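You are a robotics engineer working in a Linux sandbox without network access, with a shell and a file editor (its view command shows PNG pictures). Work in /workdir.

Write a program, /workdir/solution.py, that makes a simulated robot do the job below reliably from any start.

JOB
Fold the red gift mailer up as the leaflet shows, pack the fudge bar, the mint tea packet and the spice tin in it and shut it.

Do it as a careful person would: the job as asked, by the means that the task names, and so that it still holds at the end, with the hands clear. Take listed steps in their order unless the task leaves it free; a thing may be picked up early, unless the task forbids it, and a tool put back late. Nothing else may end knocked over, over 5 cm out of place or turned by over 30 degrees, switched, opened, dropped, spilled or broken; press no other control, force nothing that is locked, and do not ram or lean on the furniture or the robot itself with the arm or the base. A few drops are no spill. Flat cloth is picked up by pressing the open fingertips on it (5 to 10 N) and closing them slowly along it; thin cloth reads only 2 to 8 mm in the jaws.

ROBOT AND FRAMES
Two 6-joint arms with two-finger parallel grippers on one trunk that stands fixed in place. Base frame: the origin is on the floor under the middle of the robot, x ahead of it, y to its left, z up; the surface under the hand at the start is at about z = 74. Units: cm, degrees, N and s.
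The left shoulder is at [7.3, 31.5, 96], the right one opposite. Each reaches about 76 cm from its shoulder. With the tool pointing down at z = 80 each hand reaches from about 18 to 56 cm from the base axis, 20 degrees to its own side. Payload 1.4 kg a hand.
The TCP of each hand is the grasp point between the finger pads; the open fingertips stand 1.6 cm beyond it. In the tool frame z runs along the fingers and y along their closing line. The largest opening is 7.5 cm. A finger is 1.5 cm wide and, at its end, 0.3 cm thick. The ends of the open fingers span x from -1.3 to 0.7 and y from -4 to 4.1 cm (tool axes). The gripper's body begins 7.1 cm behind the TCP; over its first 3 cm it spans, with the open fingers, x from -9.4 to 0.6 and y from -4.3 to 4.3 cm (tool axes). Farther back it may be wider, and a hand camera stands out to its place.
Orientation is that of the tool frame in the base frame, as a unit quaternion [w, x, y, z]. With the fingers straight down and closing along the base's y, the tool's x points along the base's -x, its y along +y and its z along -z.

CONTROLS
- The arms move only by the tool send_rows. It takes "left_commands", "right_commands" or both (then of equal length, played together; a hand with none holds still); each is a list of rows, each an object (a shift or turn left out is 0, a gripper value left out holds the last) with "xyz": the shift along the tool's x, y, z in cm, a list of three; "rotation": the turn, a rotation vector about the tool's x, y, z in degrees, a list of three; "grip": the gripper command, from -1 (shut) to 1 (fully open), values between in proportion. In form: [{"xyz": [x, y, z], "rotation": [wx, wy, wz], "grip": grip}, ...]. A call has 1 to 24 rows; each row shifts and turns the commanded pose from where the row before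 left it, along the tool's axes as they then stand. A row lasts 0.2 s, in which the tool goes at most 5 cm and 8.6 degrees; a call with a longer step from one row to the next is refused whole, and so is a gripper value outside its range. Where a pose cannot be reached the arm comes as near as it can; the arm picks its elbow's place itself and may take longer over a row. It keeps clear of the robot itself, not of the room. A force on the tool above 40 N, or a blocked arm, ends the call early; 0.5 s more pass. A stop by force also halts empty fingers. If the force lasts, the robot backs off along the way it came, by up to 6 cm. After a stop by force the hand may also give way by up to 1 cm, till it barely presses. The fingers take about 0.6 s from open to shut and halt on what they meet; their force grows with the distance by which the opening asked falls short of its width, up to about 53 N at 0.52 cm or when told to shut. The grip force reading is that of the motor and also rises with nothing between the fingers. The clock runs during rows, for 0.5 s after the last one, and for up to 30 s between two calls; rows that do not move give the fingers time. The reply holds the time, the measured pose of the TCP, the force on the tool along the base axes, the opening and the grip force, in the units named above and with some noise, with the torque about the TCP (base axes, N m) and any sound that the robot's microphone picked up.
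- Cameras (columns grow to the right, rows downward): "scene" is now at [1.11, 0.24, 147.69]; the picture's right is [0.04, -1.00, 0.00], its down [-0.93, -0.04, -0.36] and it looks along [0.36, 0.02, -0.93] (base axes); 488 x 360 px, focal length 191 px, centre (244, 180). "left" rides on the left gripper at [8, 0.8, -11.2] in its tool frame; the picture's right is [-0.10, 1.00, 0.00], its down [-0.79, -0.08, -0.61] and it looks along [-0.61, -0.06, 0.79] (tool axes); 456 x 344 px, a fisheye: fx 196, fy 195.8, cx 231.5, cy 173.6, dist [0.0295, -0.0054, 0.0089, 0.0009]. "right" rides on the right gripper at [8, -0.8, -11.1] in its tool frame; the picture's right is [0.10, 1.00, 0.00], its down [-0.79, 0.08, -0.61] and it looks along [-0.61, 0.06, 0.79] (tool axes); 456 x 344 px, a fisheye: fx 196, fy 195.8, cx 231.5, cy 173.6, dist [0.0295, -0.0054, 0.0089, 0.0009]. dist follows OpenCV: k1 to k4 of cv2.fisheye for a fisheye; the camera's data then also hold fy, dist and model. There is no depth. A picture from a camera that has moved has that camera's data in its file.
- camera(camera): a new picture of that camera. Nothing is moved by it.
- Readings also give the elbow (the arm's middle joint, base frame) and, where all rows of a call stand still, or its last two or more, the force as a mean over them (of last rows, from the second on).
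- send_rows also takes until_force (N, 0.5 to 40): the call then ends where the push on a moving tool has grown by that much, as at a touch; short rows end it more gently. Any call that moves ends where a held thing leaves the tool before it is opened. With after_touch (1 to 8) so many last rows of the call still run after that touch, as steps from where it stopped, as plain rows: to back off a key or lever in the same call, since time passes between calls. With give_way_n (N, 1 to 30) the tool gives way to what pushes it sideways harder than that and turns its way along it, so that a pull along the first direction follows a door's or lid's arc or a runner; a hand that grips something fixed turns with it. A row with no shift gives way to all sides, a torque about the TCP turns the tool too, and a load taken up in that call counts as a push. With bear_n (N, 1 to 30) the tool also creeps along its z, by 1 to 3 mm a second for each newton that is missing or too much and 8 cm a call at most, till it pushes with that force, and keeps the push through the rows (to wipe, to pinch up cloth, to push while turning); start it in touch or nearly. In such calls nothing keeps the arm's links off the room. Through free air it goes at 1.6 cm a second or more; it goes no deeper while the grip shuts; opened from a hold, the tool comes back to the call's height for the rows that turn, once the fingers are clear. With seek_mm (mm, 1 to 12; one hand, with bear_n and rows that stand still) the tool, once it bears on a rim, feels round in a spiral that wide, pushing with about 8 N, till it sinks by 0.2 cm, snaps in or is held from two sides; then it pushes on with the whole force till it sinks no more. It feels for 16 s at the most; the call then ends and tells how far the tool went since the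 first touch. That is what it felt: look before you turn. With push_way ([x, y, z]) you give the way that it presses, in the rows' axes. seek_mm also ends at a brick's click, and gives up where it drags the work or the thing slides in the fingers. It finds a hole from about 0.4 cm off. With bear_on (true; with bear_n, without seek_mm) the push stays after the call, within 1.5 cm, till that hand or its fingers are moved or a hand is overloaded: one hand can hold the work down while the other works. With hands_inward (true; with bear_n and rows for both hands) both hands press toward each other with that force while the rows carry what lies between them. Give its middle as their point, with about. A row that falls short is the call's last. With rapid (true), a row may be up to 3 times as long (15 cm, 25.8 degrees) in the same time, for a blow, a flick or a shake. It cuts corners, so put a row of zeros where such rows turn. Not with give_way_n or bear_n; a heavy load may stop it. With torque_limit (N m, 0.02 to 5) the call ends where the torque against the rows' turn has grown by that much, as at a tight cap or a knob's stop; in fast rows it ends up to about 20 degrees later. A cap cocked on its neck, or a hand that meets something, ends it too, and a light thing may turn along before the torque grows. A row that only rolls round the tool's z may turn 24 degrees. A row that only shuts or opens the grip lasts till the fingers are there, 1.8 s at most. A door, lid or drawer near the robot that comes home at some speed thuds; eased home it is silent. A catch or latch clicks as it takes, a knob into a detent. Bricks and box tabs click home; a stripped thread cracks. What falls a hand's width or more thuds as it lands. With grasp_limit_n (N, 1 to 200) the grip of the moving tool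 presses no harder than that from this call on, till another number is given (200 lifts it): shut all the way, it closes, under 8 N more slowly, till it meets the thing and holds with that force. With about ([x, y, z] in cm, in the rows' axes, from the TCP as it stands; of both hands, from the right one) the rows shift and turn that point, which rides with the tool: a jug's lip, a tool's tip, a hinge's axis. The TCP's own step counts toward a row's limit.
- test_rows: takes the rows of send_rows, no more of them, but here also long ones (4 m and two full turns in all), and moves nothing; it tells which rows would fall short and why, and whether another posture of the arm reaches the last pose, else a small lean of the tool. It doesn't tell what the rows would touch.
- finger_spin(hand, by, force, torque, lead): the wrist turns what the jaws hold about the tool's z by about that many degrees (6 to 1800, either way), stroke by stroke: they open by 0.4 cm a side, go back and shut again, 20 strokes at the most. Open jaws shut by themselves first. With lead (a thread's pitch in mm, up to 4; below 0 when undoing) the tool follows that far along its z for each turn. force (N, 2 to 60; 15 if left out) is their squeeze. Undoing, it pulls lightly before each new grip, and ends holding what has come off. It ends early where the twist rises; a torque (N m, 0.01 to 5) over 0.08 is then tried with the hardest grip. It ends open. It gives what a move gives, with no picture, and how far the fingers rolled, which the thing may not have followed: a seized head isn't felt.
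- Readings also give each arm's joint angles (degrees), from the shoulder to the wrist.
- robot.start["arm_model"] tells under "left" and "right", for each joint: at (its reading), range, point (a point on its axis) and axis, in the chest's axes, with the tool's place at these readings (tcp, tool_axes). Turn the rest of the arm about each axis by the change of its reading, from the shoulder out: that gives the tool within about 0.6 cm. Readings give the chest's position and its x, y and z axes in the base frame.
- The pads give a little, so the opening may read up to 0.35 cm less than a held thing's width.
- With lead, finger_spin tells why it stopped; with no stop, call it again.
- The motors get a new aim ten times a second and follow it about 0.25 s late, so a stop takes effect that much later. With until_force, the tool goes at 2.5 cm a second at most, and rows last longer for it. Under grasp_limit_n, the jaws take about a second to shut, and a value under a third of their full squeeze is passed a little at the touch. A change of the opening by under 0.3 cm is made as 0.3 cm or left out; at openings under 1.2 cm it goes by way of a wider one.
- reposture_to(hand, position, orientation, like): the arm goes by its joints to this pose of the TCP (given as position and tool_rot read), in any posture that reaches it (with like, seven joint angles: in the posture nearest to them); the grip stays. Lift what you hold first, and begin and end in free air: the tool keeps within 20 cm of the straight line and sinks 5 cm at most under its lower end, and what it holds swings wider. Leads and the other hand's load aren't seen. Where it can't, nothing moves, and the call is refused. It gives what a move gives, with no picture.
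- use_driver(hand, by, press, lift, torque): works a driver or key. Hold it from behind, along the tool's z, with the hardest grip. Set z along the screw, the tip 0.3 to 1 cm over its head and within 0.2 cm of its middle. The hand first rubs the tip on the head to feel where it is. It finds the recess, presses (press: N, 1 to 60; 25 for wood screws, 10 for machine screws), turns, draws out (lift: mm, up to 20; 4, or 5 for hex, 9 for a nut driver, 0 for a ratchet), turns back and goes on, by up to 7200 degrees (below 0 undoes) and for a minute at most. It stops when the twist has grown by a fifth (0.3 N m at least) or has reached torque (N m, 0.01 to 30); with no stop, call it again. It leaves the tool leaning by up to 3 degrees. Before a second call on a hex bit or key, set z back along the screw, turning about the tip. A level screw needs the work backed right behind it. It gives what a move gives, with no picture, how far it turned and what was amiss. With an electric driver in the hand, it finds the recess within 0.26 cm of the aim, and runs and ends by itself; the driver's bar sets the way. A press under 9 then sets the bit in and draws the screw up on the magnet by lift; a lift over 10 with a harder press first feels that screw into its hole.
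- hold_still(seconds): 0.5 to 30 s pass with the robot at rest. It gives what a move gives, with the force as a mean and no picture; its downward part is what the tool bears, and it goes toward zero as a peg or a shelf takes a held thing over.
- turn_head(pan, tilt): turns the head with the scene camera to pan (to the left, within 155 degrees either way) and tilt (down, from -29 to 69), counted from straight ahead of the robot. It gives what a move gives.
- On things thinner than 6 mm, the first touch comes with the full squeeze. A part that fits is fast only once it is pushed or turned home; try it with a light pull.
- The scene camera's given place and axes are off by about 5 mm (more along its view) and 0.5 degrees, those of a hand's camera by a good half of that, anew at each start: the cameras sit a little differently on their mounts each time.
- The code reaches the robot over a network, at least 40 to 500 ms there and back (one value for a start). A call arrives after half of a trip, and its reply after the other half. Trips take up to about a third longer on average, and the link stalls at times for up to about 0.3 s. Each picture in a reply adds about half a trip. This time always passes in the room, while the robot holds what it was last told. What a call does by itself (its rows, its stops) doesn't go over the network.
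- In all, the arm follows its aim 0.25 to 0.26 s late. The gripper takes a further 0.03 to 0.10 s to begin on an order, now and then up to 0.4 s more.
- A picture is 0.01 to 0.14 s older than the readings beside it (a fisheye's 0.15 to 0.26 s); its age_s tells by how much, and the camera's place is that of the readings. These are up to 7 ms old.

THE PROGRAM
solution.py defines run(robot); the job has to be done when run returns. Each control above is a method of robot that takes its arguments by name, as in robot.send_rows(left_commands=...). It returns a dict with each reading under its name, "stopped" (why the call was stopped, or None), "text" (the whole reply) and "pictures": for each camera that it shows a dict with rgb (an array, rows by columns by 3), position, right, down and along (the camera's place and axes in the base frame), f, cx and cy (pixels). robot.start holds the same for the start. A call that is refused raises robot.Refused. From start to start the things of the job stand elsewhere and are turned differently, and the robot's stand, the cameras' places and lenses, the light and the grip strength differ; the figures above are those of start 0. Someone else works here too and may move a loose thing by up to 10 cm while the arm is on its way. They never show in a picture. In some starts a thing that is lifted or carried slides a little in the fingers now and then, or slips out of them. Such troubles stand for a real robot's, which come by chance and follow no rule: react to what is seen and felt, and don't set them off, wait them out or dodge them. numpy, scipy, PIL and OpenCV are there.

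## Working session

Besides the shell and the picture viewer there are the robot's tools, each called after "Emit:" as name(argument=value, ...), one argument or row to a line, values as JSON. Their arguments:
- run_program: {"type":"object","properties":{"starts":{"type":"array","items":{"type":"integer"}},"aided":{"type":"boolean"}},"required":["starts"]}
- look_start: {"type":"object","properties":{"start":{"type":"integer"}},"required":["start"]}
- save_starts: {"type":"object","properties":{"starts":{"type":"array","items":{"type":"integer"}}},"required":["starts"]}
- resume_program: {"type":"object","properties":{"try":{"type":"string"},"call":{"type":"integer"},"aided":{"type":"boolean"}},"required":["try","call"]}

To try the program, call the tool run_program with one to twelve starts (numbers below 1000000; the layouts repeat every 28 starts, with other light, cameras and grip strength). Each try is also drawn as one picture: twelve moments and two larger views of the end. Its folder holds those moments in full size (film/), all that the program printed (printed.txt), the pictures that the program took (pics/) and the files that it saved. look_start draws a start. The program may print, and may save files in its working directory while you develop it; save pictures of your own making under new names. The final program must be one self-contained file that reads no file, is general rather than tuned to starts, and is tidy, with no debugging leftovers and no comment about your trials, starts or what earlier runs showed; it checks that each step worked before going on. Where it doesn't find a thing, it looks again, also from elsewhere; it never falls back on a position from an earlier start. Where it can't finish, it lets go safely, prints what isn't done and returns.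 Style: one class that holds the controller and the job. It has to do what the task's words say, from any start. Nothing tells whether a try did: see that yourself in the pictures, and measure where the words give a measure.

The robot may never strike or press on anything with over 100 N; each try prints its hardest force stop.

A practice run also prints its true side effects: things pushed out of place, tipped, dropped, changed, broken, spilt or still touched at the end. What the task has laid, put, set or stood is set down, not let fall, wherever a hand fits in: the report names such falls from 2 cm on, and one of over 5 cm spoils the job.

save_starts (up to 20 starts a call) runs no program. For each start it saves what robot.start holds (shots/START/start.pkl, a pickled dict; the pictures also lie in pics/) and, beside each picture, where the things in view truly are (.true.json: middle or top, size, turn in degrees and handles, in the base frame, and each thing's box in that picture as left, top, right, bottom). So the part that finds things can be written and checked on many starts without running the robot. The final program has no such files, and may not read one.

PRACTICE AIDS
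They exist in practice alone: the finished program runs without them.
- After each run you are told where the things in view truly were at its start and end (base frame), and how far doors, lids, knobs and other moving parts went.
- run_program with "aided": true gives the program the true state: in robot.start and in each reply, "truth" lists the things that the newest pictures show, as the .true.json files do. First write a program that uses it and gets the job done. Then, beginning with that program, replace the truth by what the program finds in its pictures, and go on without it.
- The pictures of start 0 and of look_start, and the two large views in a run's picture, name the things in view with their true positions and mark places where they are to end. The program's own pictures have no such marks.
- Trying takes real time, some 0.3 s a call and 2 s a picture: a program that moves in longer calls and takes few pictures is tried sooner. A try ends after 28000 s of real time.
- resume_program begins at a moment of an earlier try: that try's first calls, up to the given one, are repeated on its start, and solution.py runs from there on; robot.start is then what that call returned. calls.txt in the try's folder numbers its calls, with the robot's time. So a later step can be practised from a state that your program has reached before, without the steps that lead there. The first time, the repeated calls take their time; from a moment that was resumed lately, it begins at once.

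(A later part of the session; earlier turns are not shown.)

```bash
cd /workdir; cat src/70_job.py; cat src/00_head.py
```

```text
    # ---------------------------------------------------------------- the job

    def recover(self):
        """Lets go of everything, parks the hands and looks the mailer over."""
        for hand in sorted(HANDS, key=lambda hand: hand in self.pinned):
            self.pinned.pop(hand, None)
            x, y, z = self.local(hand)
            if z < 14:
                with contextlib.suppress(Trouble):
                    self.work(hand, dict(at=(x, y, z)), partly=True)
                    self.set_grip(hand, max(self.reading[hand + '_gripper_width'] / 3.75 - 1, -.3), grasp_limit_n=200)
                    self.work(hand, dict(at=(x + 5 * (10 < x < 30), y, max(z, 11))), dict(at=(max(x + 5, 20), y, 14)), partly=True)
            self.park(hand)
        self.front_holder = None
        self.doubt(0, 7)

    def insist(self, what, done, step, *arguments, tries=4):
        """Repeats a step till it is seen to have worked."""
        for _ in range(tries):
            if not done():
                self.log(f'>> {what}')
                try:
                    step(*arguments)
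                except (Trouble, self.robot.Refused):
                    self.log(f'TROUBLE {sys.exc_info()[1]}')
                    self.recover()
                    if self.blank_place:
                        self.look(3)
        if not done():
            raise Trouble(what)

    def place_blank(self):
        """Brings the blank to where the hands reach all of it; once it is creased, roughly there will do.

        Gives the hand that is nearer to its wing.
        """
        slack = 1 if self.angle('back') < 5 else 3.5
        if not self.treats or self.misplaced(complex(*self.x[:2]), self.x[5], self.blank_place, slack) > 0:
            self.park(*HANDS)
            self.clear_table(self.blank_place)
            self.look(3)
            self.align(self.blank_place)
        return min(HANDS, key=lambda hand: self.homeward(hand, self.placed(hand, dict(at=(10, 23, 0)))['at']))

    def raise_front(self):
        hand = self.place_blank()
        (self.fold_front if self.angle('front') > 10 else self.crease_front if self.angle('back') > 5 else self.crease_back)(hand)

    def raise_rear(self):
        hand = self.place_blank()
        (self.fold_back if self.angle('back') > 22 else self.raise_back)(hand)

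    def close_side(self, hand):
        self.take_front(OTHER[hand])
        clicks, rolled = self.clicks, self.angle(hand + ' top') + self.angle(hand + ' inner')
        if rolled + self.angle(hand + ' outer') < 12:
            return self.crease_side(hand)
        standing = rolled > 160 and self.angle(hand + ' outer') > 80
        if self.done and not standing:
            self.open_wing(hand)
        for _ in range(0 if self.done else 2):
            if self.angle('front') < 85.5:
                self.straighten_front()
            if self.angle('back') < (87 if standing else 84.5):
                self.straighten_back(hand)
        if standing:
            self.travel(hand, dict(at=(22, -4, 13), rot=aim(-90, 0, -21)), dict(at=(9, -2, 11), rot=aim(-90, 0, -21)), grip=-.3)
        else:
            self.roll_side(hand)
        self.latch_side(hand, clicks)

    def close_lid(self):
        """Shuts the lid. The other hand holds the box as long as the lid leans back and leaves it room."""
        hand = 'left' if self.x[1] < -6 else 'right'
        if self.lid_lean() > -14:
            self.free_hands()
            self.view_lid(hand, self.angle('lid'), self.angle('flap'))
        if self.lid_lean() < 62:
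            if self.lid_lean() < -14:
                self.take_front(OTHER[hand])
            lean = self.catch_flap(hand)
            if self.front_holder:
                self.leave_front()
                self.park(OTHER[hand])
            self.shut_lid(hand, lean)
        self.press_lid(hand)
        self.view_lid(hand, 87, 92)
        self.shut = self.lid_lean() > 86

    def do_job(self):
        self.insist('the blank is not found', lambda: self.blank_place, self.calibrate)
        self.insist('the front wall is not up', lambda: self.angle('front') > 70, self.raise_front, tries=12)
        if not self.done:
            self.insist('the back wall is not up', lambda: self.angle('back') > 86, self.raise_rear, tries=6)
        for hand in (OTHER[self.hooked], self.hooked):
            if hand in self.done:
                continue
            for wall in ('back', 'front'):
                self.insist(f'the {hand} {wall} ear is not in', lambda: self.angle(f'{hand} {wall} ear') > 82, self.fold_ear, hand, wall)
            self.insist(f'the {hand} side is not latched', lambda: hand in self.done, self.close_side, hand, tries=6)
        self.insist('the tuck flap is not bent', lambda: self.angle('flap') > 58, self.bend_flap, self.hooked)
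        if len(self.packed) < len(TREATS):
            self.free_hands()
        for name in TREATS:
            self.insist(f'the {name} is not packed', lambda: name in self.packed, self.pack, name, tries=6)
        for hand in HANDS:
            self.insist(f'the {hand} wing is not folded', lambda: self.angle(hand + ' wing') > 90, self.fold_wing, hand)
        self.insist('the lid is not shut', lambda: self.shut, self.close_lid, tries=5)
        self.free_hands()

    def give_up(self, reason):
        """Lets go, and tells what is left to do."""
        left = [f'close the {hand} side' for hand in HANDS if hand not in self.done]
        left += [f'pack the {name}' for name in TREATS if name not in self.packed] + ['shut the lid'] * (not self.shut)
        print(f"Stopped because {reason}. Not done: {', '.join(left) or 'park the hands'}.")
        try:
            self.recover()
        except (Trouble, self.robot.Refused):
            print('The hands could not be parked.')


def run(robot):
    job = MailerJob(robot)
    try:
        job.do_job()
    except (Trouble, robot.Refused) as reason:
        job.give_up(reason)
"""Folds the red gift mailer, packs the three treats in it and shuts it.

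Lengths are in cm, forces in N and angles in degrees (joints in radians). The mailer's frame has its
origin under the middle of the base, x to the right and y toward the lid. Moves are written for the
right hand and mirrored for the left one.
"""
import contextlib
import itertools
import re
import sys

import cv2
import numpy as np
from scipy.ndimage import gaussian_filter1d, map_coordinates
from scipy.spatial.transform import Rotation

HANDS = ('left', 'right')
SIDE = {'left': -1, 'right': 1}
OTHER = {'left': 'right', 'right': 'left'}
TABLE = 74.0
CARD = 0.3
BOX_PLACE = np.array([38.5, 0.])
UP = np.array([0., 0., 1.])

# Half the length and width of each treat, and their common height.
TREATS = {'fudge bar': (4.25, 2.1), 'mint tea packet': (3.5, 2.4), 'spice tin': (2.7, 2.7)}
THICK = 1.8
# Where the fingertips set them down in the box, toward the back so that the tuck flap has room.
PACKED_AT = {'fudge bar': (-2.8, 1.3, CARD), 'mint tea packet': (2.9, 1.6, CARD), 'spice tin': (0, 1.1, CARD + THICK)}

# The six moving joints: servo stiffness (N cm / rad), friction band, sag, backlash and give under load.
JOINTS = [0, 1, 3, 4, 5, 6]
STIFFNESS = np.array([8000, 8000, 8000, 1050, 1050, 1050.])
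FRICTION = np.radians([0.32, 0.46, 0.36, 0.45, 0.62, 0.5])
LOAD_FRICTION = 0.13
SAG = np.radians([0, -0.1, -0.25, 0.1, 0, 0])
BACKLASH = np.radians([0.16, 0.06, 0.03, 0.04, 0.08, 0.05])
GIVE = np.radians([0.05, 0.04, 0.08, 0.5, 0.5, 0.5]) / 100
CHEST = np.array([0, 0, 92]), np.array([15, 40, 8])
TIP = np.array([-0.05, 0, 1.6])
NOSE = np.array([0.4, 0, 1.5])
NEAR_PAD = np.array([0.2, 3.75, 1.55])
FAR_PAD = np.array([0.6, -3.75, 1.55])
WEDGE = np.array([0.4, 1.9, 1.5])


def _mirrored(points):
    return [(-x, y) for x, y in reversed(points)]


def _whole(half):
    return half + _mirrored(half)


# Panels: name -> (parent, a point of the crease, its axis, outline on the flat blank).
PANELS = {
    'base': (None, None, None, _whole([(9.33, -5.65), (9.33, 5.65)])),
    'front': ('base', (0, -5.65), (-1, 0), _whole([(.4, -12.03), (.87, -12.45), (1, -12.95), (9, -12.95), (9, -5.65)])),
    'back': ('base', (0, 5.65), (1, 0), _whole([(9, 5.65), (9, 12.95)])),
    'lid': ('back', (0, 12.95), (1, 0), _whole([(8.19, 12.95), (8.19, 23.91)])),
    'flap': ('lid', (0, 23.91), (1, 0), _whole([(7.48, 23.91), (7.48, 28.4), (7.27, 29.3), (6.8, 29.95), (6.15, 30.42),
                                               (5.3, 30.58)])),
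}
_EAR = [(9, 5.85), (13.7, 5.85), (14.05, 6.2), (14.05, 11.08), (11.6, 12.52), (9, 12.7)]
for _hand, _s in SIDE.items():
    for _name, _parent, _x, _outline in (
            ('front ear', 'front', 9, [(x, -y) for x, y in reversed(_EAR)]),
            ('back ear', 'back', 9, _EAR),
            ('wing', 'lid', 8.19, [(8.19, 13.15), (10, 13.63), (11.75, 14.88), (13.3, 16.55), (14.34, 17.95),
                                   (14.34, 21.18), (8.19, 23.38)]),
            ('outer', 'base', 9.33, [(9.33, -5.76), (16.63, -5.76), (16.63, 5.76), (9.33, 5.76)]),
            ('top', _hand + ' outer', 16.63, [(16.63, -5.35), (17.31, -5.33), (17.31, 5.33), (16.63, 5.35)]),
            ('inner', _hand + ' top', 17.31, [(17.31, -5.33), (24.2, -5.05), (24.2, 5.05), (17.31, 5.33)])):
        PANELS[f'{_hand} {_name}'] = (_parent, (_s * _x, 0), (0, -_s), _outline if _s > 0 else _mirrored(_outline))
NAMES = list(PANELS)
# The angles that each kind of crease can be found at.
SWING = {'front': (0, 103), 'back': (0, 109), 'lid': (-42, 97), 'flap': (0, 109), 'ear': (-36, 109), 'wing': (-24, 109),
         'outer': (0, 91), 'inner': (0, 181)}

# Places where a finger can push the flat blank's right half, with the way into the card; and how the blank slides.
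PUSH_PLACES = ([((24.2, y), 180) for y in (-2.7, 0, 2.7)] + [((x, 5.2), -90) for x in (17, 21.5)]
               + [((x, -5.2), 90) for x in (17, 21.5)] + [((x, -12.95), 90) for x in (3, 7.5)]
               + [((14.05, -8.6), 180), ((14.05, 8.6), 180), ((14.34, 19.5), 180), ((11.5, 22.2), -110),
                  ((7.48, 26.5), 180), ((2.5, 30.58), -90)])
SLIDE_CENTRE = 6.2j
SLIDE_RADIUS = 15.

# Edges of an open finger that its own camera sees against the table (tool frame, the finger at +y).
FINGER_EDGES = [[(0.7, 4.01, 1.2), (0.7, 4.4, -1.0)], [(0.7, 4.76, -2.0), (0.7, 5.89, -4.7)],
                [(-0.2, 3.75, 1.56), (-0.7, 3.75, 1.31)], [(-1.37, 3.75, 0.6), (-3.17, 3.75, -2.2)]]

# Layout of the estimate: mailer pose, crease angles, and the errors of the arms and the cameras.
POSE = slice(0, 6)
CREASE = {name: 5 + i for i, name in enumerate(NAMES) if i}
OFFSET = {'left': slice(22, 28), 'right': slice(28, 34)}
MOUNT = {'left': slice(34, 40), 'right': slice(40, 46), 'scene': slice(46, 52)}
LENS = {'left': 52, 'right': 53, 'scene': 54}
SIZE = 55


class Trouble(Exception):
    """A step can't go on as planned."""


def unit(v):
    v = np.asarray(v, float)
    return v / (np.linalg.norm(v, axis=-1, keepdims=True) + 1e-12)


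def cross(a, b):
    return np.stack([a[..., 1] * b[..., 2] - a[..., 2] * b[..., 1], a[..., 2] * b[..., 0] - a[..., 0] * b[..., 2],
                     a[..., 0] * b[..., 1] - a[..., 1] * b[..., 0]], -1)


def turn(v):
    """Rotation matrix of a rotation vector in radians."""
    return cv2.Rodrigues(np.asarray(v, float))[0]


def turn_of(matrix):
    return Rotation.from_matrix(matrix).as_rotvec()


def about(axis, degrees):
    return turn(np.radians(degrees) * np.asarray(axis, float))


def heading(degrees):
    return np.array([np.cos(np.radians(degrees)), np.sin(np.radians(degrees)), 0.])


def aim(camera, out=0., back=0.):
    """Fingers down with the camera toward an azimuth, then the wrist leaned toward +x (out) and +y (back)."""
    x = heading(camera)
    return about((-1, 0, 0), back) @ about((0, 1, 0), out) @ np.column_stack([x, cross(-UP, x), -UP])


def leaning(camera, lean):
    """Fingers down with the camera toward an azimuth, and the wrist leaned that way too."""
    return about(heading(camera + 90), lean) @ aim(camera)


def bent(panel, point, **angles):
    """Place and axes of a point of the flat blank's right half, with creases folded by some degrees."""
    name = panel if panel in PANELS else 'right ' + panel.replace('_', ' ')
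    point, axes = np.asarray(point, float), np.eye(3)
    while name != 'base':
        parent, pivot, axis, _ = PANELS[name]
        rot = about([*axis, 0], angles.get(name.replace('right ', '').replace(' ', '_'), 0))
        pivot = np.array([*pivot, CARD / 2])
        point, axes, name = pivot + rot @ (point - pivot), rot @ axes, parent
    return point, axes


def filled(corners):
    """Points on all the lines between some corners."""
    return np.concatenate([corners + (corners[:, None] - corners) * t for t in (0, .25, .5)]).reshape(-1, 3)


def sample(image, pixels):
    return map_coordinates(image, [pixels[..., 1], pixels[..., 0]], order=1, mode='nearest')


class MailerJob:
    def __init__(self, robot):
        self.robot = robot
        self.reading = robot.start
        chest = np.array(robot.start['chest position'], float)
        self.arms = {}
        for hand in HANDS:
            model = robot.start['arm_model'][hand]
            self.arms[hand] = dict(
                at=np.radians(model['at'])[JOINTS], limits=np.radians(model['range'])[JOINTS],
                points=np.array(model['point'])[JOINTS] + chest, axes=unit(np.array(model['axis'])[JOINTS]),
                tcp=np.array(model['tcp']) + chest, tool=Rotation.from_matrix(np.array(model['tool_axes']).T).as_matrix())
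        self.x = np.zeros(SIZE)
        spread = np.zeros(SIZE)
        spread[:22] = 1e-3
        for hand in HANDS:
            spread[OFFSET[hand]] = np.radians([.6, .5, .5, 2, 2, 2])
            spread[MOUNT[hand]] = [.3] * 3 + [.007] * 3
        spread[MOUNT['scene']] = [.6] * 3 + [.01] * 3
        spread[list(LENS.values())] = .005
        self.cov = np.diag(spread ** 2)
        self.drift = {hand: np.zeros(6) for hand in HANDS}
        self.last_way = {hand: np.zeros(6) for hand in HANDS}
        self.commanded, self.goal, self.force, self.pinned, self.treats = {}, {}, {}, {}, {}
        self.unsettled, self.done, self.packed = set(), set(), set()
        self.clicks, self.clearance, self.shut = 0, 0., False
        self.edge = self.leaflet_map = self.blank_place = self.hooked = self.front_holder = None
        self.beyond = dict.fromkeys([*CREASE, 'upright'], 0.)
        for hand in HANDS:
            self.settle(hand)
        self.build_model()
```

```bash
cd /workdir; cat src/10_arm.py; cat src/60_shut.py
```

```text
    # ---------------------------------------------------------------- arms

    def chain(self, hand, q):
        """Tool position and axes, and the joints' points and axes, at joint angles q."""
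        arm = self.arms[hand]
        rot, shift, points, axes = np.eye(3), np.zeros(3), np.empty((6, 3)), np.empty((6, 3))
        for i in range(6):
            points[i], axes[i] = rot @ arm['points'][i] + shift, rot @ arm['axes'][i]
            rot = rot @ turn(arm['axes'][i] * (q[i] - arm['at'][i]))
            shift = points[i] - rot @ arm['points'][i]
        return rot @ arm['tcp'] + shift, rot @ arm['tool'], points, axes

    def solve(self, hand, position, rot, q):
        """Joint angles near q for a tool pose, and how far they miss it."""
        limits = self.arms[hand]['limits']
        for _ in range(40):
            p, r, points, axes = self.chain(hand, q)
            miss = np.r_[position - p, 20 * turn_of(rot @ r.T)]
            if np.abs(miss).max() < 3e-3:
                break
            jac = np.hstack([cross(axes, p - points), 20 * axes])
            step = np.linalg.solve(jac @ jac.T + .5 * np.eye(6), jac @ miss)
            q = np.clip(q + step * min(1, .4 / np.abs(step).max()), limits[:, 0] + .01, limits[:, 1] - .01)
        return q, np.abs(miss).max()

    def note(self, reply):
        self.reading = reply
        self.clicks += str(reply.get('heard')).count('click')

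    def read_pose(self, hand):
        w, x, y, z = self.reading[hand + '_tool_rot']
        return np.array(self.reading[hand + '_position'], float), Rotation.from_quat([x, y, z, w]).as_matrix()

    def read_joints(self, hand):
        return self.solve(hand, *self.read_pose(hand), np.radians(self.reading[hand + '_joint angles'])[JOINTS])[0]

    def weight(self, hand, q):
        """The torque of the arm's own weight on its joints."""
        p, rot, points, axes = self.chain(hand, q)
        masses = [(points[1:3].mean(0), 14, 1), (points[2:4].mean(0), 10, 2), (points[3:5].mean(0), 4, 3),
                  (p + rot @ [-3, 0, -12], 10, 5)]
        return sum((np.arange(6) <= last) * cross(axes, at - points)[:, 2] * -weight for at, weight, last in masses)

    def compliance(self, hand, q, offset):
        """How many cm a tool point yields to each newton on it."""
        p, rot, points, axes = self.chain(hand, q)
        levers = cross(axes, p + rot @ offset - points)
        return levers.T * (1 / STIFFNESS + GIVE) @ levers

    def bend(self, hand, q):
        """What backlash and the arm's own weight add to the joint angles that the motors read."""
        return GIVE * (self.weight(hand, q) - [0, 780, 440, 37, 0, 0]) - BACKLASH * self.last_way[hand]

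    def joint_error(self, hand, q):
        return self.x[OFFSET[hand]] + self.drift[hand] + self.bend(hand, q)

    def joints(self, hand):
        q = self.read_joints(hand)
        return q + self.joint_error(hand, q)

    def point(self, hand, offset=TIP):
        """Where a point of the tool truly is."""
        p, rot = self.chain(hand, self.joints(hand))[:2]
        return p + rot @ offset

    def settle(self, hand):
        """Takes the place where the hand is as the start of its next move."""
        self.commanded[hand] = self.read_pose(hand)
        self.goal[hand] = self.joints(hand)
        self.force[hand] = np.zeros(3)

    def anchor(self, hand):
        """After a move that was cut short, makes sure again of the pose that the robot's rows start from."""
        self.unsettled.discard(hand)
        p, rot = self.commanded[hand]
        x, y, z, w = Rotation.from_matrix(rot).as_quat()
        try:
            self.reading = self.robot.reposture_to(hand=hand, position=p.tolist(), orientation=[w, x, y, z],
                                                   like=list(self.reading[hand + '_joint angles']))
        except self.robot.Refused:
            self.unsettled.add(hand)

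    def route(self, hand, stops, offset=TIP, pace=2.5, grip=None, partly=False):
        """Rows (joints, grip, force, offset) that lead a tool point straight through stops in the base frame.

        A stop may give: at (the point's place), rot, grip, push (force on the surroundings), pace (cm a row), rows,
        and pad (a new offset on a finger pad, which the jaws then open or close to). With partly, the rows end
        where the arm's reach does.
        """
        q, force, rows = self.goal[hand], self.force[hand], []
        p, rot = self.chain(hand, q)[:2]
        p = p + rot @ offset
        for stop in stops:
            p1, rot1, offset1 = np.asarray(stop.get('at', p), float), stop.get('rot', rot), stop.get('pad', offset)
            force1, swing = np.asarray(stop.get('push', (0, 0, 0)), float), turn_of(rot.T @ rot1)
            length = max(np.linalg.norm(p1 - p) / stop.get('pace', pace), np.degrees(np.linalg.norm(swing)) / 5,
                         abs(offset1[1] - offset[1]) / .3)
            count = max(stop.get('rows', 1), int(np.ceil(length + np.linalg.norm(force1 - force) / 5 - .05)))
            for t in np.arange(1, count + 1) / count:
                r, point = rot @ turn(swing * t), offset + (offset1 - offset) * t
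                q, miss = self.solve(hand, p + (p1 - p) * t - r @ point, r, q)
                if miss > .5 and partly:
                    return rows
                if miss > .5:
                    raise Trouble(f'the {hand} hand cannot reach {np.round(p1).tolist()}')
                jaws = min(abs(point[1]) / 1.875 - 1, 1) if 'pad' in stop else stop.get('grip', grip)
                rows.append((q, jaws, force + (force1 - force) * t, point))
            p, rot, force, offset = p1, rot1, force1, offset1
        return rows

    def command(self, hand, q, force, offset):
        """The pose to ask for, so that the arm stands at q and exerts a force despite its errors and softness."""
        self.last_way[hand] = np.clip(self.last_way[hand] + (q - self.goal[hand]) / np.radians(.15), -1, 1)
        self.goal[hand], self.force[hand] = q, force
        p, rot, points, axes = self.chain(hand, q)
        torque = cross(axes, p + rot @ offset - points) @ force
        friction = FRICTION + LOAD_FRICTION * np.abs(self.weight(hand, q) - torque) / STIFFNESS
        q = q - self.joint_error(hand, q) + SAG + friction * self.last_way[hand] + torque * (1 / STIFFNESS + GIVE)
        limits = self.arms[hand]['limits']
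        return self.chain(hand, np.clip(q, limits[:, 0] + .01, limits[:, 1] - .01))[:2]

    def play(self, routes, **options):
        """Runs routes of one or both hands in step."""
        targets = []
        for i in range(max(len(rows) for rows in routes.values())):
            rows = {hand: rows[min(i, len(rows) - 1)] for hand, rows in routes.items()}
            targets.append({hand: (*self.command(hand, q, force, offset), grip) for hand, (q, grip, force, offset) in rows.items()})
        self.send(targets, **options)

    def send(self, targets, carrying=False, **options):
        """Commands poses and grips in turn. Card that slips from between the fingers doesn't end the move."""
        while targets:
            commands, reached = {hand + '_commands': [] for hand in targets[0]}, [0]
            while len(reached) <= 24 and reached[-1] < len(targets):
                target = targets[reached[-1]]
                steps = {hand: (self.commanded[hand][1].T @ (p - self.commanded[hand][0]), turn_of(self.commanded[hand][1].T @ rot))
                         for hand, (p, rot, _) in target.items()}
                parts = 1 + int(max(max(np.linalg.norm(shift) / 4.9, np.degrees(np.linalg.norm(swing)) / 8.4)
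                                    for shift, swing in steps.values()))
                for hand, (shift, swing) in steps.items():
                    row = {'xyz': (shift / parts).tolist(), 'rotation': np.degrees(swing / parts).tolist()}
                    if target[hand][2] is not None:
                        row['grip'] = float(np.clip(target[hand][2], -1, 1))
                    commands[hand + '_commands'].append(row)
                    p, rot = self.commanded[hand]
                    self.commanded[hand] = p + rot @ shift / parts, rot @ turn(swing / parts)
                reached.append(reached[-1] + (parts == 1))
            self.note(self.robot.send_rows(**commands, **options))
            short = next((f'{key}: {note}' for key, note in self.reading.items() if 'out of reach' in key), '')
            stopped = self.reading['stopped'] or short
            self.clearance = min(self.clearance + .7 * ('body' in short), 3)
            row = re.search(r'row (\d+)', stopped)
            row = min(int(row[1]), len(reached) - 1) if row else len(reached) - 1
            if stopped:
                self.unsettled.update(HANDS)
            if 'left the tool' in stopped and not carrying:
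                self.commanded.update({hand: self.read_pose(hand) for hand in HANDS})
                targets = targets[min(reached[row], len(targets) - 1):]
            elif self.reading['stopped'] or short and row < len(reached) - 1:
                for hand in HANDS:
                    self.settle(hand)
                raise Trouble(stopped)
            else:
                targets = targets[reached[-1]:]

    def move(self, hand, *stops, offset=TIP, pace=2.5, grip=None, partly=False, **options):
        """Moves one hand. If the other one pins the mailer, it takes up most of the sideways push."""
        routes, other = {hand: self.route(hand, stops, offset, pace, grip, partly)}, OTHER[hand]
        if other in self.pinned:
            press, point = self.pinned[other]
            routes[other] = [(self.goal[other], None, press - np.clip(.7 * row[2], -4, 4) * [1, 1, 0], point)
                             for row in routes[hand]]
        self.play(routes, **options)

    def set_grip(self, hand, grip, **options):
        self.send([{hand: (*self.commanded[hand], grip)}], **options)

    def posture(self, hand, at, rot, offset=TIP):
        """Joint angles for a tool pose with the elbow up, or None."""
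        p = np.asarray(at, float) - rot @ offset
        wrist = p + rot @ [-4.4, 0, -17] - self.arms[hand]['points'][0]
        for roll in (0, 1.3, -1.3):
            q, miss = self.solve(hand, p, rot, np.array([np.arctan2(wrist[1], wrist[0]), .5, 1.4, .9, 1.57, roll]))
            if miss < .05 and q[2] > .55:
                return q
        return None

    def can_reach(self, hand, at, rot):
        """Whether the fingertips get to a place with room in the joints and clear of the robot's chest."""
        q = self.posture(hand, at, rot, NOSE)
        if q is None or np.abs(self.arms[hand]['limits'] - q[:, None]).min() < .06:
            return False
        p, rot, points, _ = self.chain(hand, q)
        parts = [(p + filled(hull) @ rot.T, 2.5) for hull in self.hand_hulls(7.5)] + [(points[3:], 6.5)]
        return all(np.linalg.norm(np.maximum(np.abs(part - CHEST[0]) - CHEST[1], 0), axis=1).min() > gap + self.clearance
                   for part, gap in parts)

    def swing(self, hand, goals, grip=None):
        """Rows that take the arm by its joints through postures, in free air."""
        if hand in self.unsettled:
            self.anchor(hand)
        q, rows = self.goal[hand], []
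        for goal in goals:
            poses = [self.chain(hand, q + (goal - q) * t)[:2] for t in np.linspace(0, 1, 6)]
            length = max(max(np.linalg.norm(b[0] - a[0]) / 3.8, np.degrees(np.linalg.norm(turn_of(a[1].T @ b[1]))) / 7)
                         for a, b in zip(poses, poses[1:]))
            count = int(5 * length) + 1
            rows += [(q + (goal - q) * t, grip, np.zeros(3), TIP) for t in np.arange(1, count + 1) / count]
            q = goal
        return rows

    def hand_hulls(self, width):
        """Corner points of the convex parts of a hand in its tool frame."""
        w = width / 2
        finger = np.array([(.8, 0, 1.6), (-.9, 0, 1.6), (.8, .35, 1.6), (-.9, .35, 1.6), (1, .9, -1.3), (-3.4, .9, -1.3),
                           (1.2, 2.4, -5), (1.2, 2.4, -7.2), (1.2, 0, -7.2), (-9.4, 0, -7.2), (-9.4, 2.4, -7.2)]) + [0, w, 0]
        blocks = [((-9.4, 1.2), (-4.3, 4.3), (-10.1, -6.4)), ((-7.6, -1.2), (-3.2, 3.2), (-22, -10)),
                  ((-1.2, 10.3), (-2.4, 2.4), (-15, -10.5))]
        return [finger, finger * [1, -1, 1]] + [np.array([(x, y, z) for x in xs for y in ys for z in zs], float)
                                                for xs, ys, zs in blocks]


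    # ---------------------------------------------------------------- wings, flap and lid

    def fold_wing(self, hand, target=172):
        """Sweeps a wing round, flat on the lid, since it springs back. The lid gives way forward, then backward."""
        def stop(angle, force=1.3):
            lid = np.interp(angle, (0, 25, 90, 170), (rest + 4, forward, forward, min(rest, -26) - 11)) if force else rest
            spot = np.interp(angle, (100, 150), (12.6, 12.9)), np.interp(angle, (60, 130), (18.2, 19)), -.6
            at, axes = bent('wing', spot, back=self.angle('back'), lid=lid, wing=angle)
            yaw = np.interp(angle, (-5, 45, 140), (-5, -32, -44))
            return dict(at=at, rot=about(UP, yaw) @ aim(-120, 68), push=force * axes[:, 2], pace=1)

        self.take_front(OTHER[hand])
        start, rest = self.angle(hand + ' wing'), self.angle('lid')
        forward = min(rest + 14, max(rest + 6, -8))
        first, stops = stop(start - 28, 0), [stop(angle) for angle in np.linspace(start, target, 12)]
        self.travel(hand, dict(first, at=first['at'] + [7, 0, 0]), grip=-1)
        self.work(hand, dict(first, pace=1.5), *stops[:8])
        self.log('half', hand)
        if self.lag(hand) < 1.8:
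            self.work(hand, *stops[8:])
            self.urge(hand, stops[-1], TIP, 3, .5)
            self.log('over', hand)
            self.wait(5)
            self.work(hand, *[dict(stop(angle, 0), pace=2) for angle in np.linspace(target - 20, 75, 4)])
        self.work(hand, dict(at=self.local(hand) + [12, -2, 2]))
        self.expect(15, hand, wing=98)
        self.expect(8, lid=-24)
        self.look()

    def lid_point(self, lean, flap, reach, depth=CARD / 2):
        """A point on the flap (reach above 0) or on the lid, by its distance from their crease, and that panel's axes.

        lean is the lid's angle forward from upright.
        """
        back = self.angle('back')
        return bent('flap' if reach > 0 else 'lid', (3.5, 23.91 + reach, depth), back=back, lid=lean + 90 - back, flap=flap)

    def lid_lean(self):
        return self.angle('back') + self.angle('lid') - 90

    def bend_flap(self, hand, lean=-55., flap=125.):
        """Grips the tuck flap and turns it forward while the lid gives way backward."""
        def stop(lean, flap, reach=3., force=0.):
            normal = self.lid_point(lean, 0, -1)[1]
            return dict(at=self.lid_point(lean, flap, reach)[0], rot=aim(0, 50, min(-lean - flap, -5)), pace=1,
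                        push=-force * (normal[:, 2] + .5 * normal[:, 1]))

        self.take_front(OTHER[hand])
        start = self.lid_lean(), self.angle('flap')
        first = stop(*start)
        self.travel(hand, dict(first, at=first['at'] + [17, 0, 2]), grip=.3)
        self.work(hand, dict(first, at=first['at'] + [6, 0, 1.5], pace=2), first)
        self.set_grip(hand, -1, grasp_limit_n=30)
        self.log(f"flap held {self.reading[hand + '_gripper_width']}", hand)
        self.work(hand, *[stop(*angles, 3, min(i, 3)) for i, angles in enumerate(np.linspace(start, (lean, flap), 9))])
        self.log('bent', hand)
        self.wait(5)
        rest = .62 * (lean + 7), .62 * (flap - 7)
        self.work(hand, *[stop(*angles) for angles in np.linspace((lean, flap), rest, 4)[1:]])
        self.set_grip(hand, 0)
        self.work(hand, dict(at=stop(*rest, 5)['at'] + [15, 0, 0], pace=2))
        self.expect(10, lid=rest[0] + 3, flap=rest[1])
        self.look()

    def straddle(self, lean, flap, tilt, slack, reach, force=0.):
        """The front fingertip on the flap and the other finger behind the lid, with the tool tilted forward."""
        rot = aim(0, 48, -tilt)
        front = self.lid_point(lean, flap, reach, 0)[0]
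        crease = self.lid_point(lean, flap, 0, 0)[0]
        depth = max(0, (crease - front) @ heading(90 + tilt)[[2, 0, 1]])
        width = (front - crease) @ rot[:, 1] + depth * np.tan(np.radians(max(lean - tilt, 0))) + slack
        return dict(at=front, rot=rot, pad=np.array([.4, np.clip(width, .3, 7.5) / 2, 1.5]), push=-force * UP, pace=.7)

    def catch_flap(self, hand):
        """Presses the flap down with one finger, then closes the other on the lid: the two make a wedge in the jaws.

        A lid that leans well back comes forward at the first touch. Gives the lean that the lid has in the wedge.
        """
        lean, flap = self.lid_lean(), self.angle('flap')
        give, reach = np.interp(lean, (-18, -12), (7.5, 0)), np.interp(lean, (-18, -12), (5.2, 4.6))
        low, tilt = np.clip(lean + 9, -15, 36), np.clip(lean - 10, 0, 20)
        first, last = self.straddle(lean, flap - 20, tilt, 3, reach + .3), self.straddle(low + 2, 122, tilt - 5, 3, 4.4, 3.5)
        self.travel(hand, dict(first, at=first['at'] + [13, 0, 1]), offset=first['pad'], grip=first['pad'][1] / 1.875 - 1)
        self.work(hand, dict(first, pace=1.5), self.straddle(min(lean + give, 42), flap + 2, tilt - 3, 3, reach, 1),
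                  self.straddle(low, 100, tilt - 4, 3, min(reach, 4.9), 2.5), last, offset=first['pad'])
        self.log('caught', hand, last['pad'])
        self.check_lid(hand, last, low)
        self.work(hand, self.wedge(low + 12), offset=last['pad'])
        self.log(f"w {self.reading[hand + '_gripper_width']}", hand, WEDGE)
        self.check_lid(hand, self.wedge(low + 12), low + 12)
        return low + 12

    def check_lid(self, hand, stop, lean):
        """Lets go of the lid, upward, if it keeps the hand above a stop or the jaws too far apart."""
        if (self.local(hand, stop['pad'])[2] > stop['at'][2] + 1.8
                or self.reading[hand + '_gripper_width'] > 2 * abs(stop['pad'][1]) + 1.1):
            at = self.local(hand)
            self.work(hand, dict(at=at, grip=1, rows=3), dict(at=at + [3, 0, 5], pace=1), dict(at=at + [16, 0, 7]), partly=True)
            self.expect(12, lid=.62 * lean - 8, flap=80)
            raise Trouble('the lid does not follow')

    def wedge(self, lean):
        return dict(self.straddle(lean, 123, max(lean - 33, -8), 0, 3.9, 3.5), pad=WEDGE)

    def shut_lid(self, hand, start):
        """Leads the wedge down until the flap is behind the front wall, then lets go of it and pushes the lid on."""
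        for lean in [lean for lean in (10, 20, 30, 40, 48, 56, 65) if lean > start + 3]:
            self.work(hand, self.wedge(lean), offset=WEDGE)
            self.log(f"w {self.reading[hand + '_gripper_width']}", hand, WEDGE)
            self.check_lid(hand, self.wedge(lean), lean)
        wide = np.array([.4, -3.5, 1.5])
        stops = [dict(at=self.lid_point(lean, 100, -4.2, 0)[0], pad=wide, push=(0, 0, -2.5), pace=.6) for lean in (72, 81, 90)]
        self.work(hand, dict(rot=aim(0, 48, -3), pad=wide, push=(0, 0, -2.5), rows=8), offset=WEDGE * [1, -1, 1])
        self.work(hand, *stops, dict(push=(0, 0, -6), rows=4), offset=wide)
        self.log('pushed', hand, wide)
        self.check_lid(hand, stops[-1], 65)
        self.work(hand, dict(at=self.local(hand, wide) + [0, 0, .5]), dict(at=(4, -1, 13), pace=1), offset=wide)

    def press_lid(self, hand):
        """Presses the lid home near its front edge."""
        last = dict(at=np.array([0, -3.4, 7.4]), push=-4 * UP, pace=.6)
        self.travel(hand, dict(at=(0, -3, 15), rot=aim(0, 35)), offset=NOSE, grip=-1)
        self.work(hand, dict(at=(0, -3.2, 10.5), pace=1.5), last, offset=NOSE)
        self.log('touched', hand, NOSE)
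        self.urge(hand, last, NOSE, 18, 3)
        self.log(f'pressed {np.linalg.norm(self.force[hand]):.0f}', hand, NOSE)
        self.wait(3)
        self.work(hand, dict(at=self.local(hand, NOSE) + [0, 0, .5]), dict(at=(3, -3, 13), pace=1), offset=NOSE)

    def view_lid(self, hand, lid, flap):
        """Looks from the side at a lid that leans forward, since the head hardly sees how far."""
        self.travel(hand, dict(at=(17, -4, 12), rot=aim(0, 45)), grip=1)
        self.expect(7, lid=lid, flap=flap)
        self.look(1)
```

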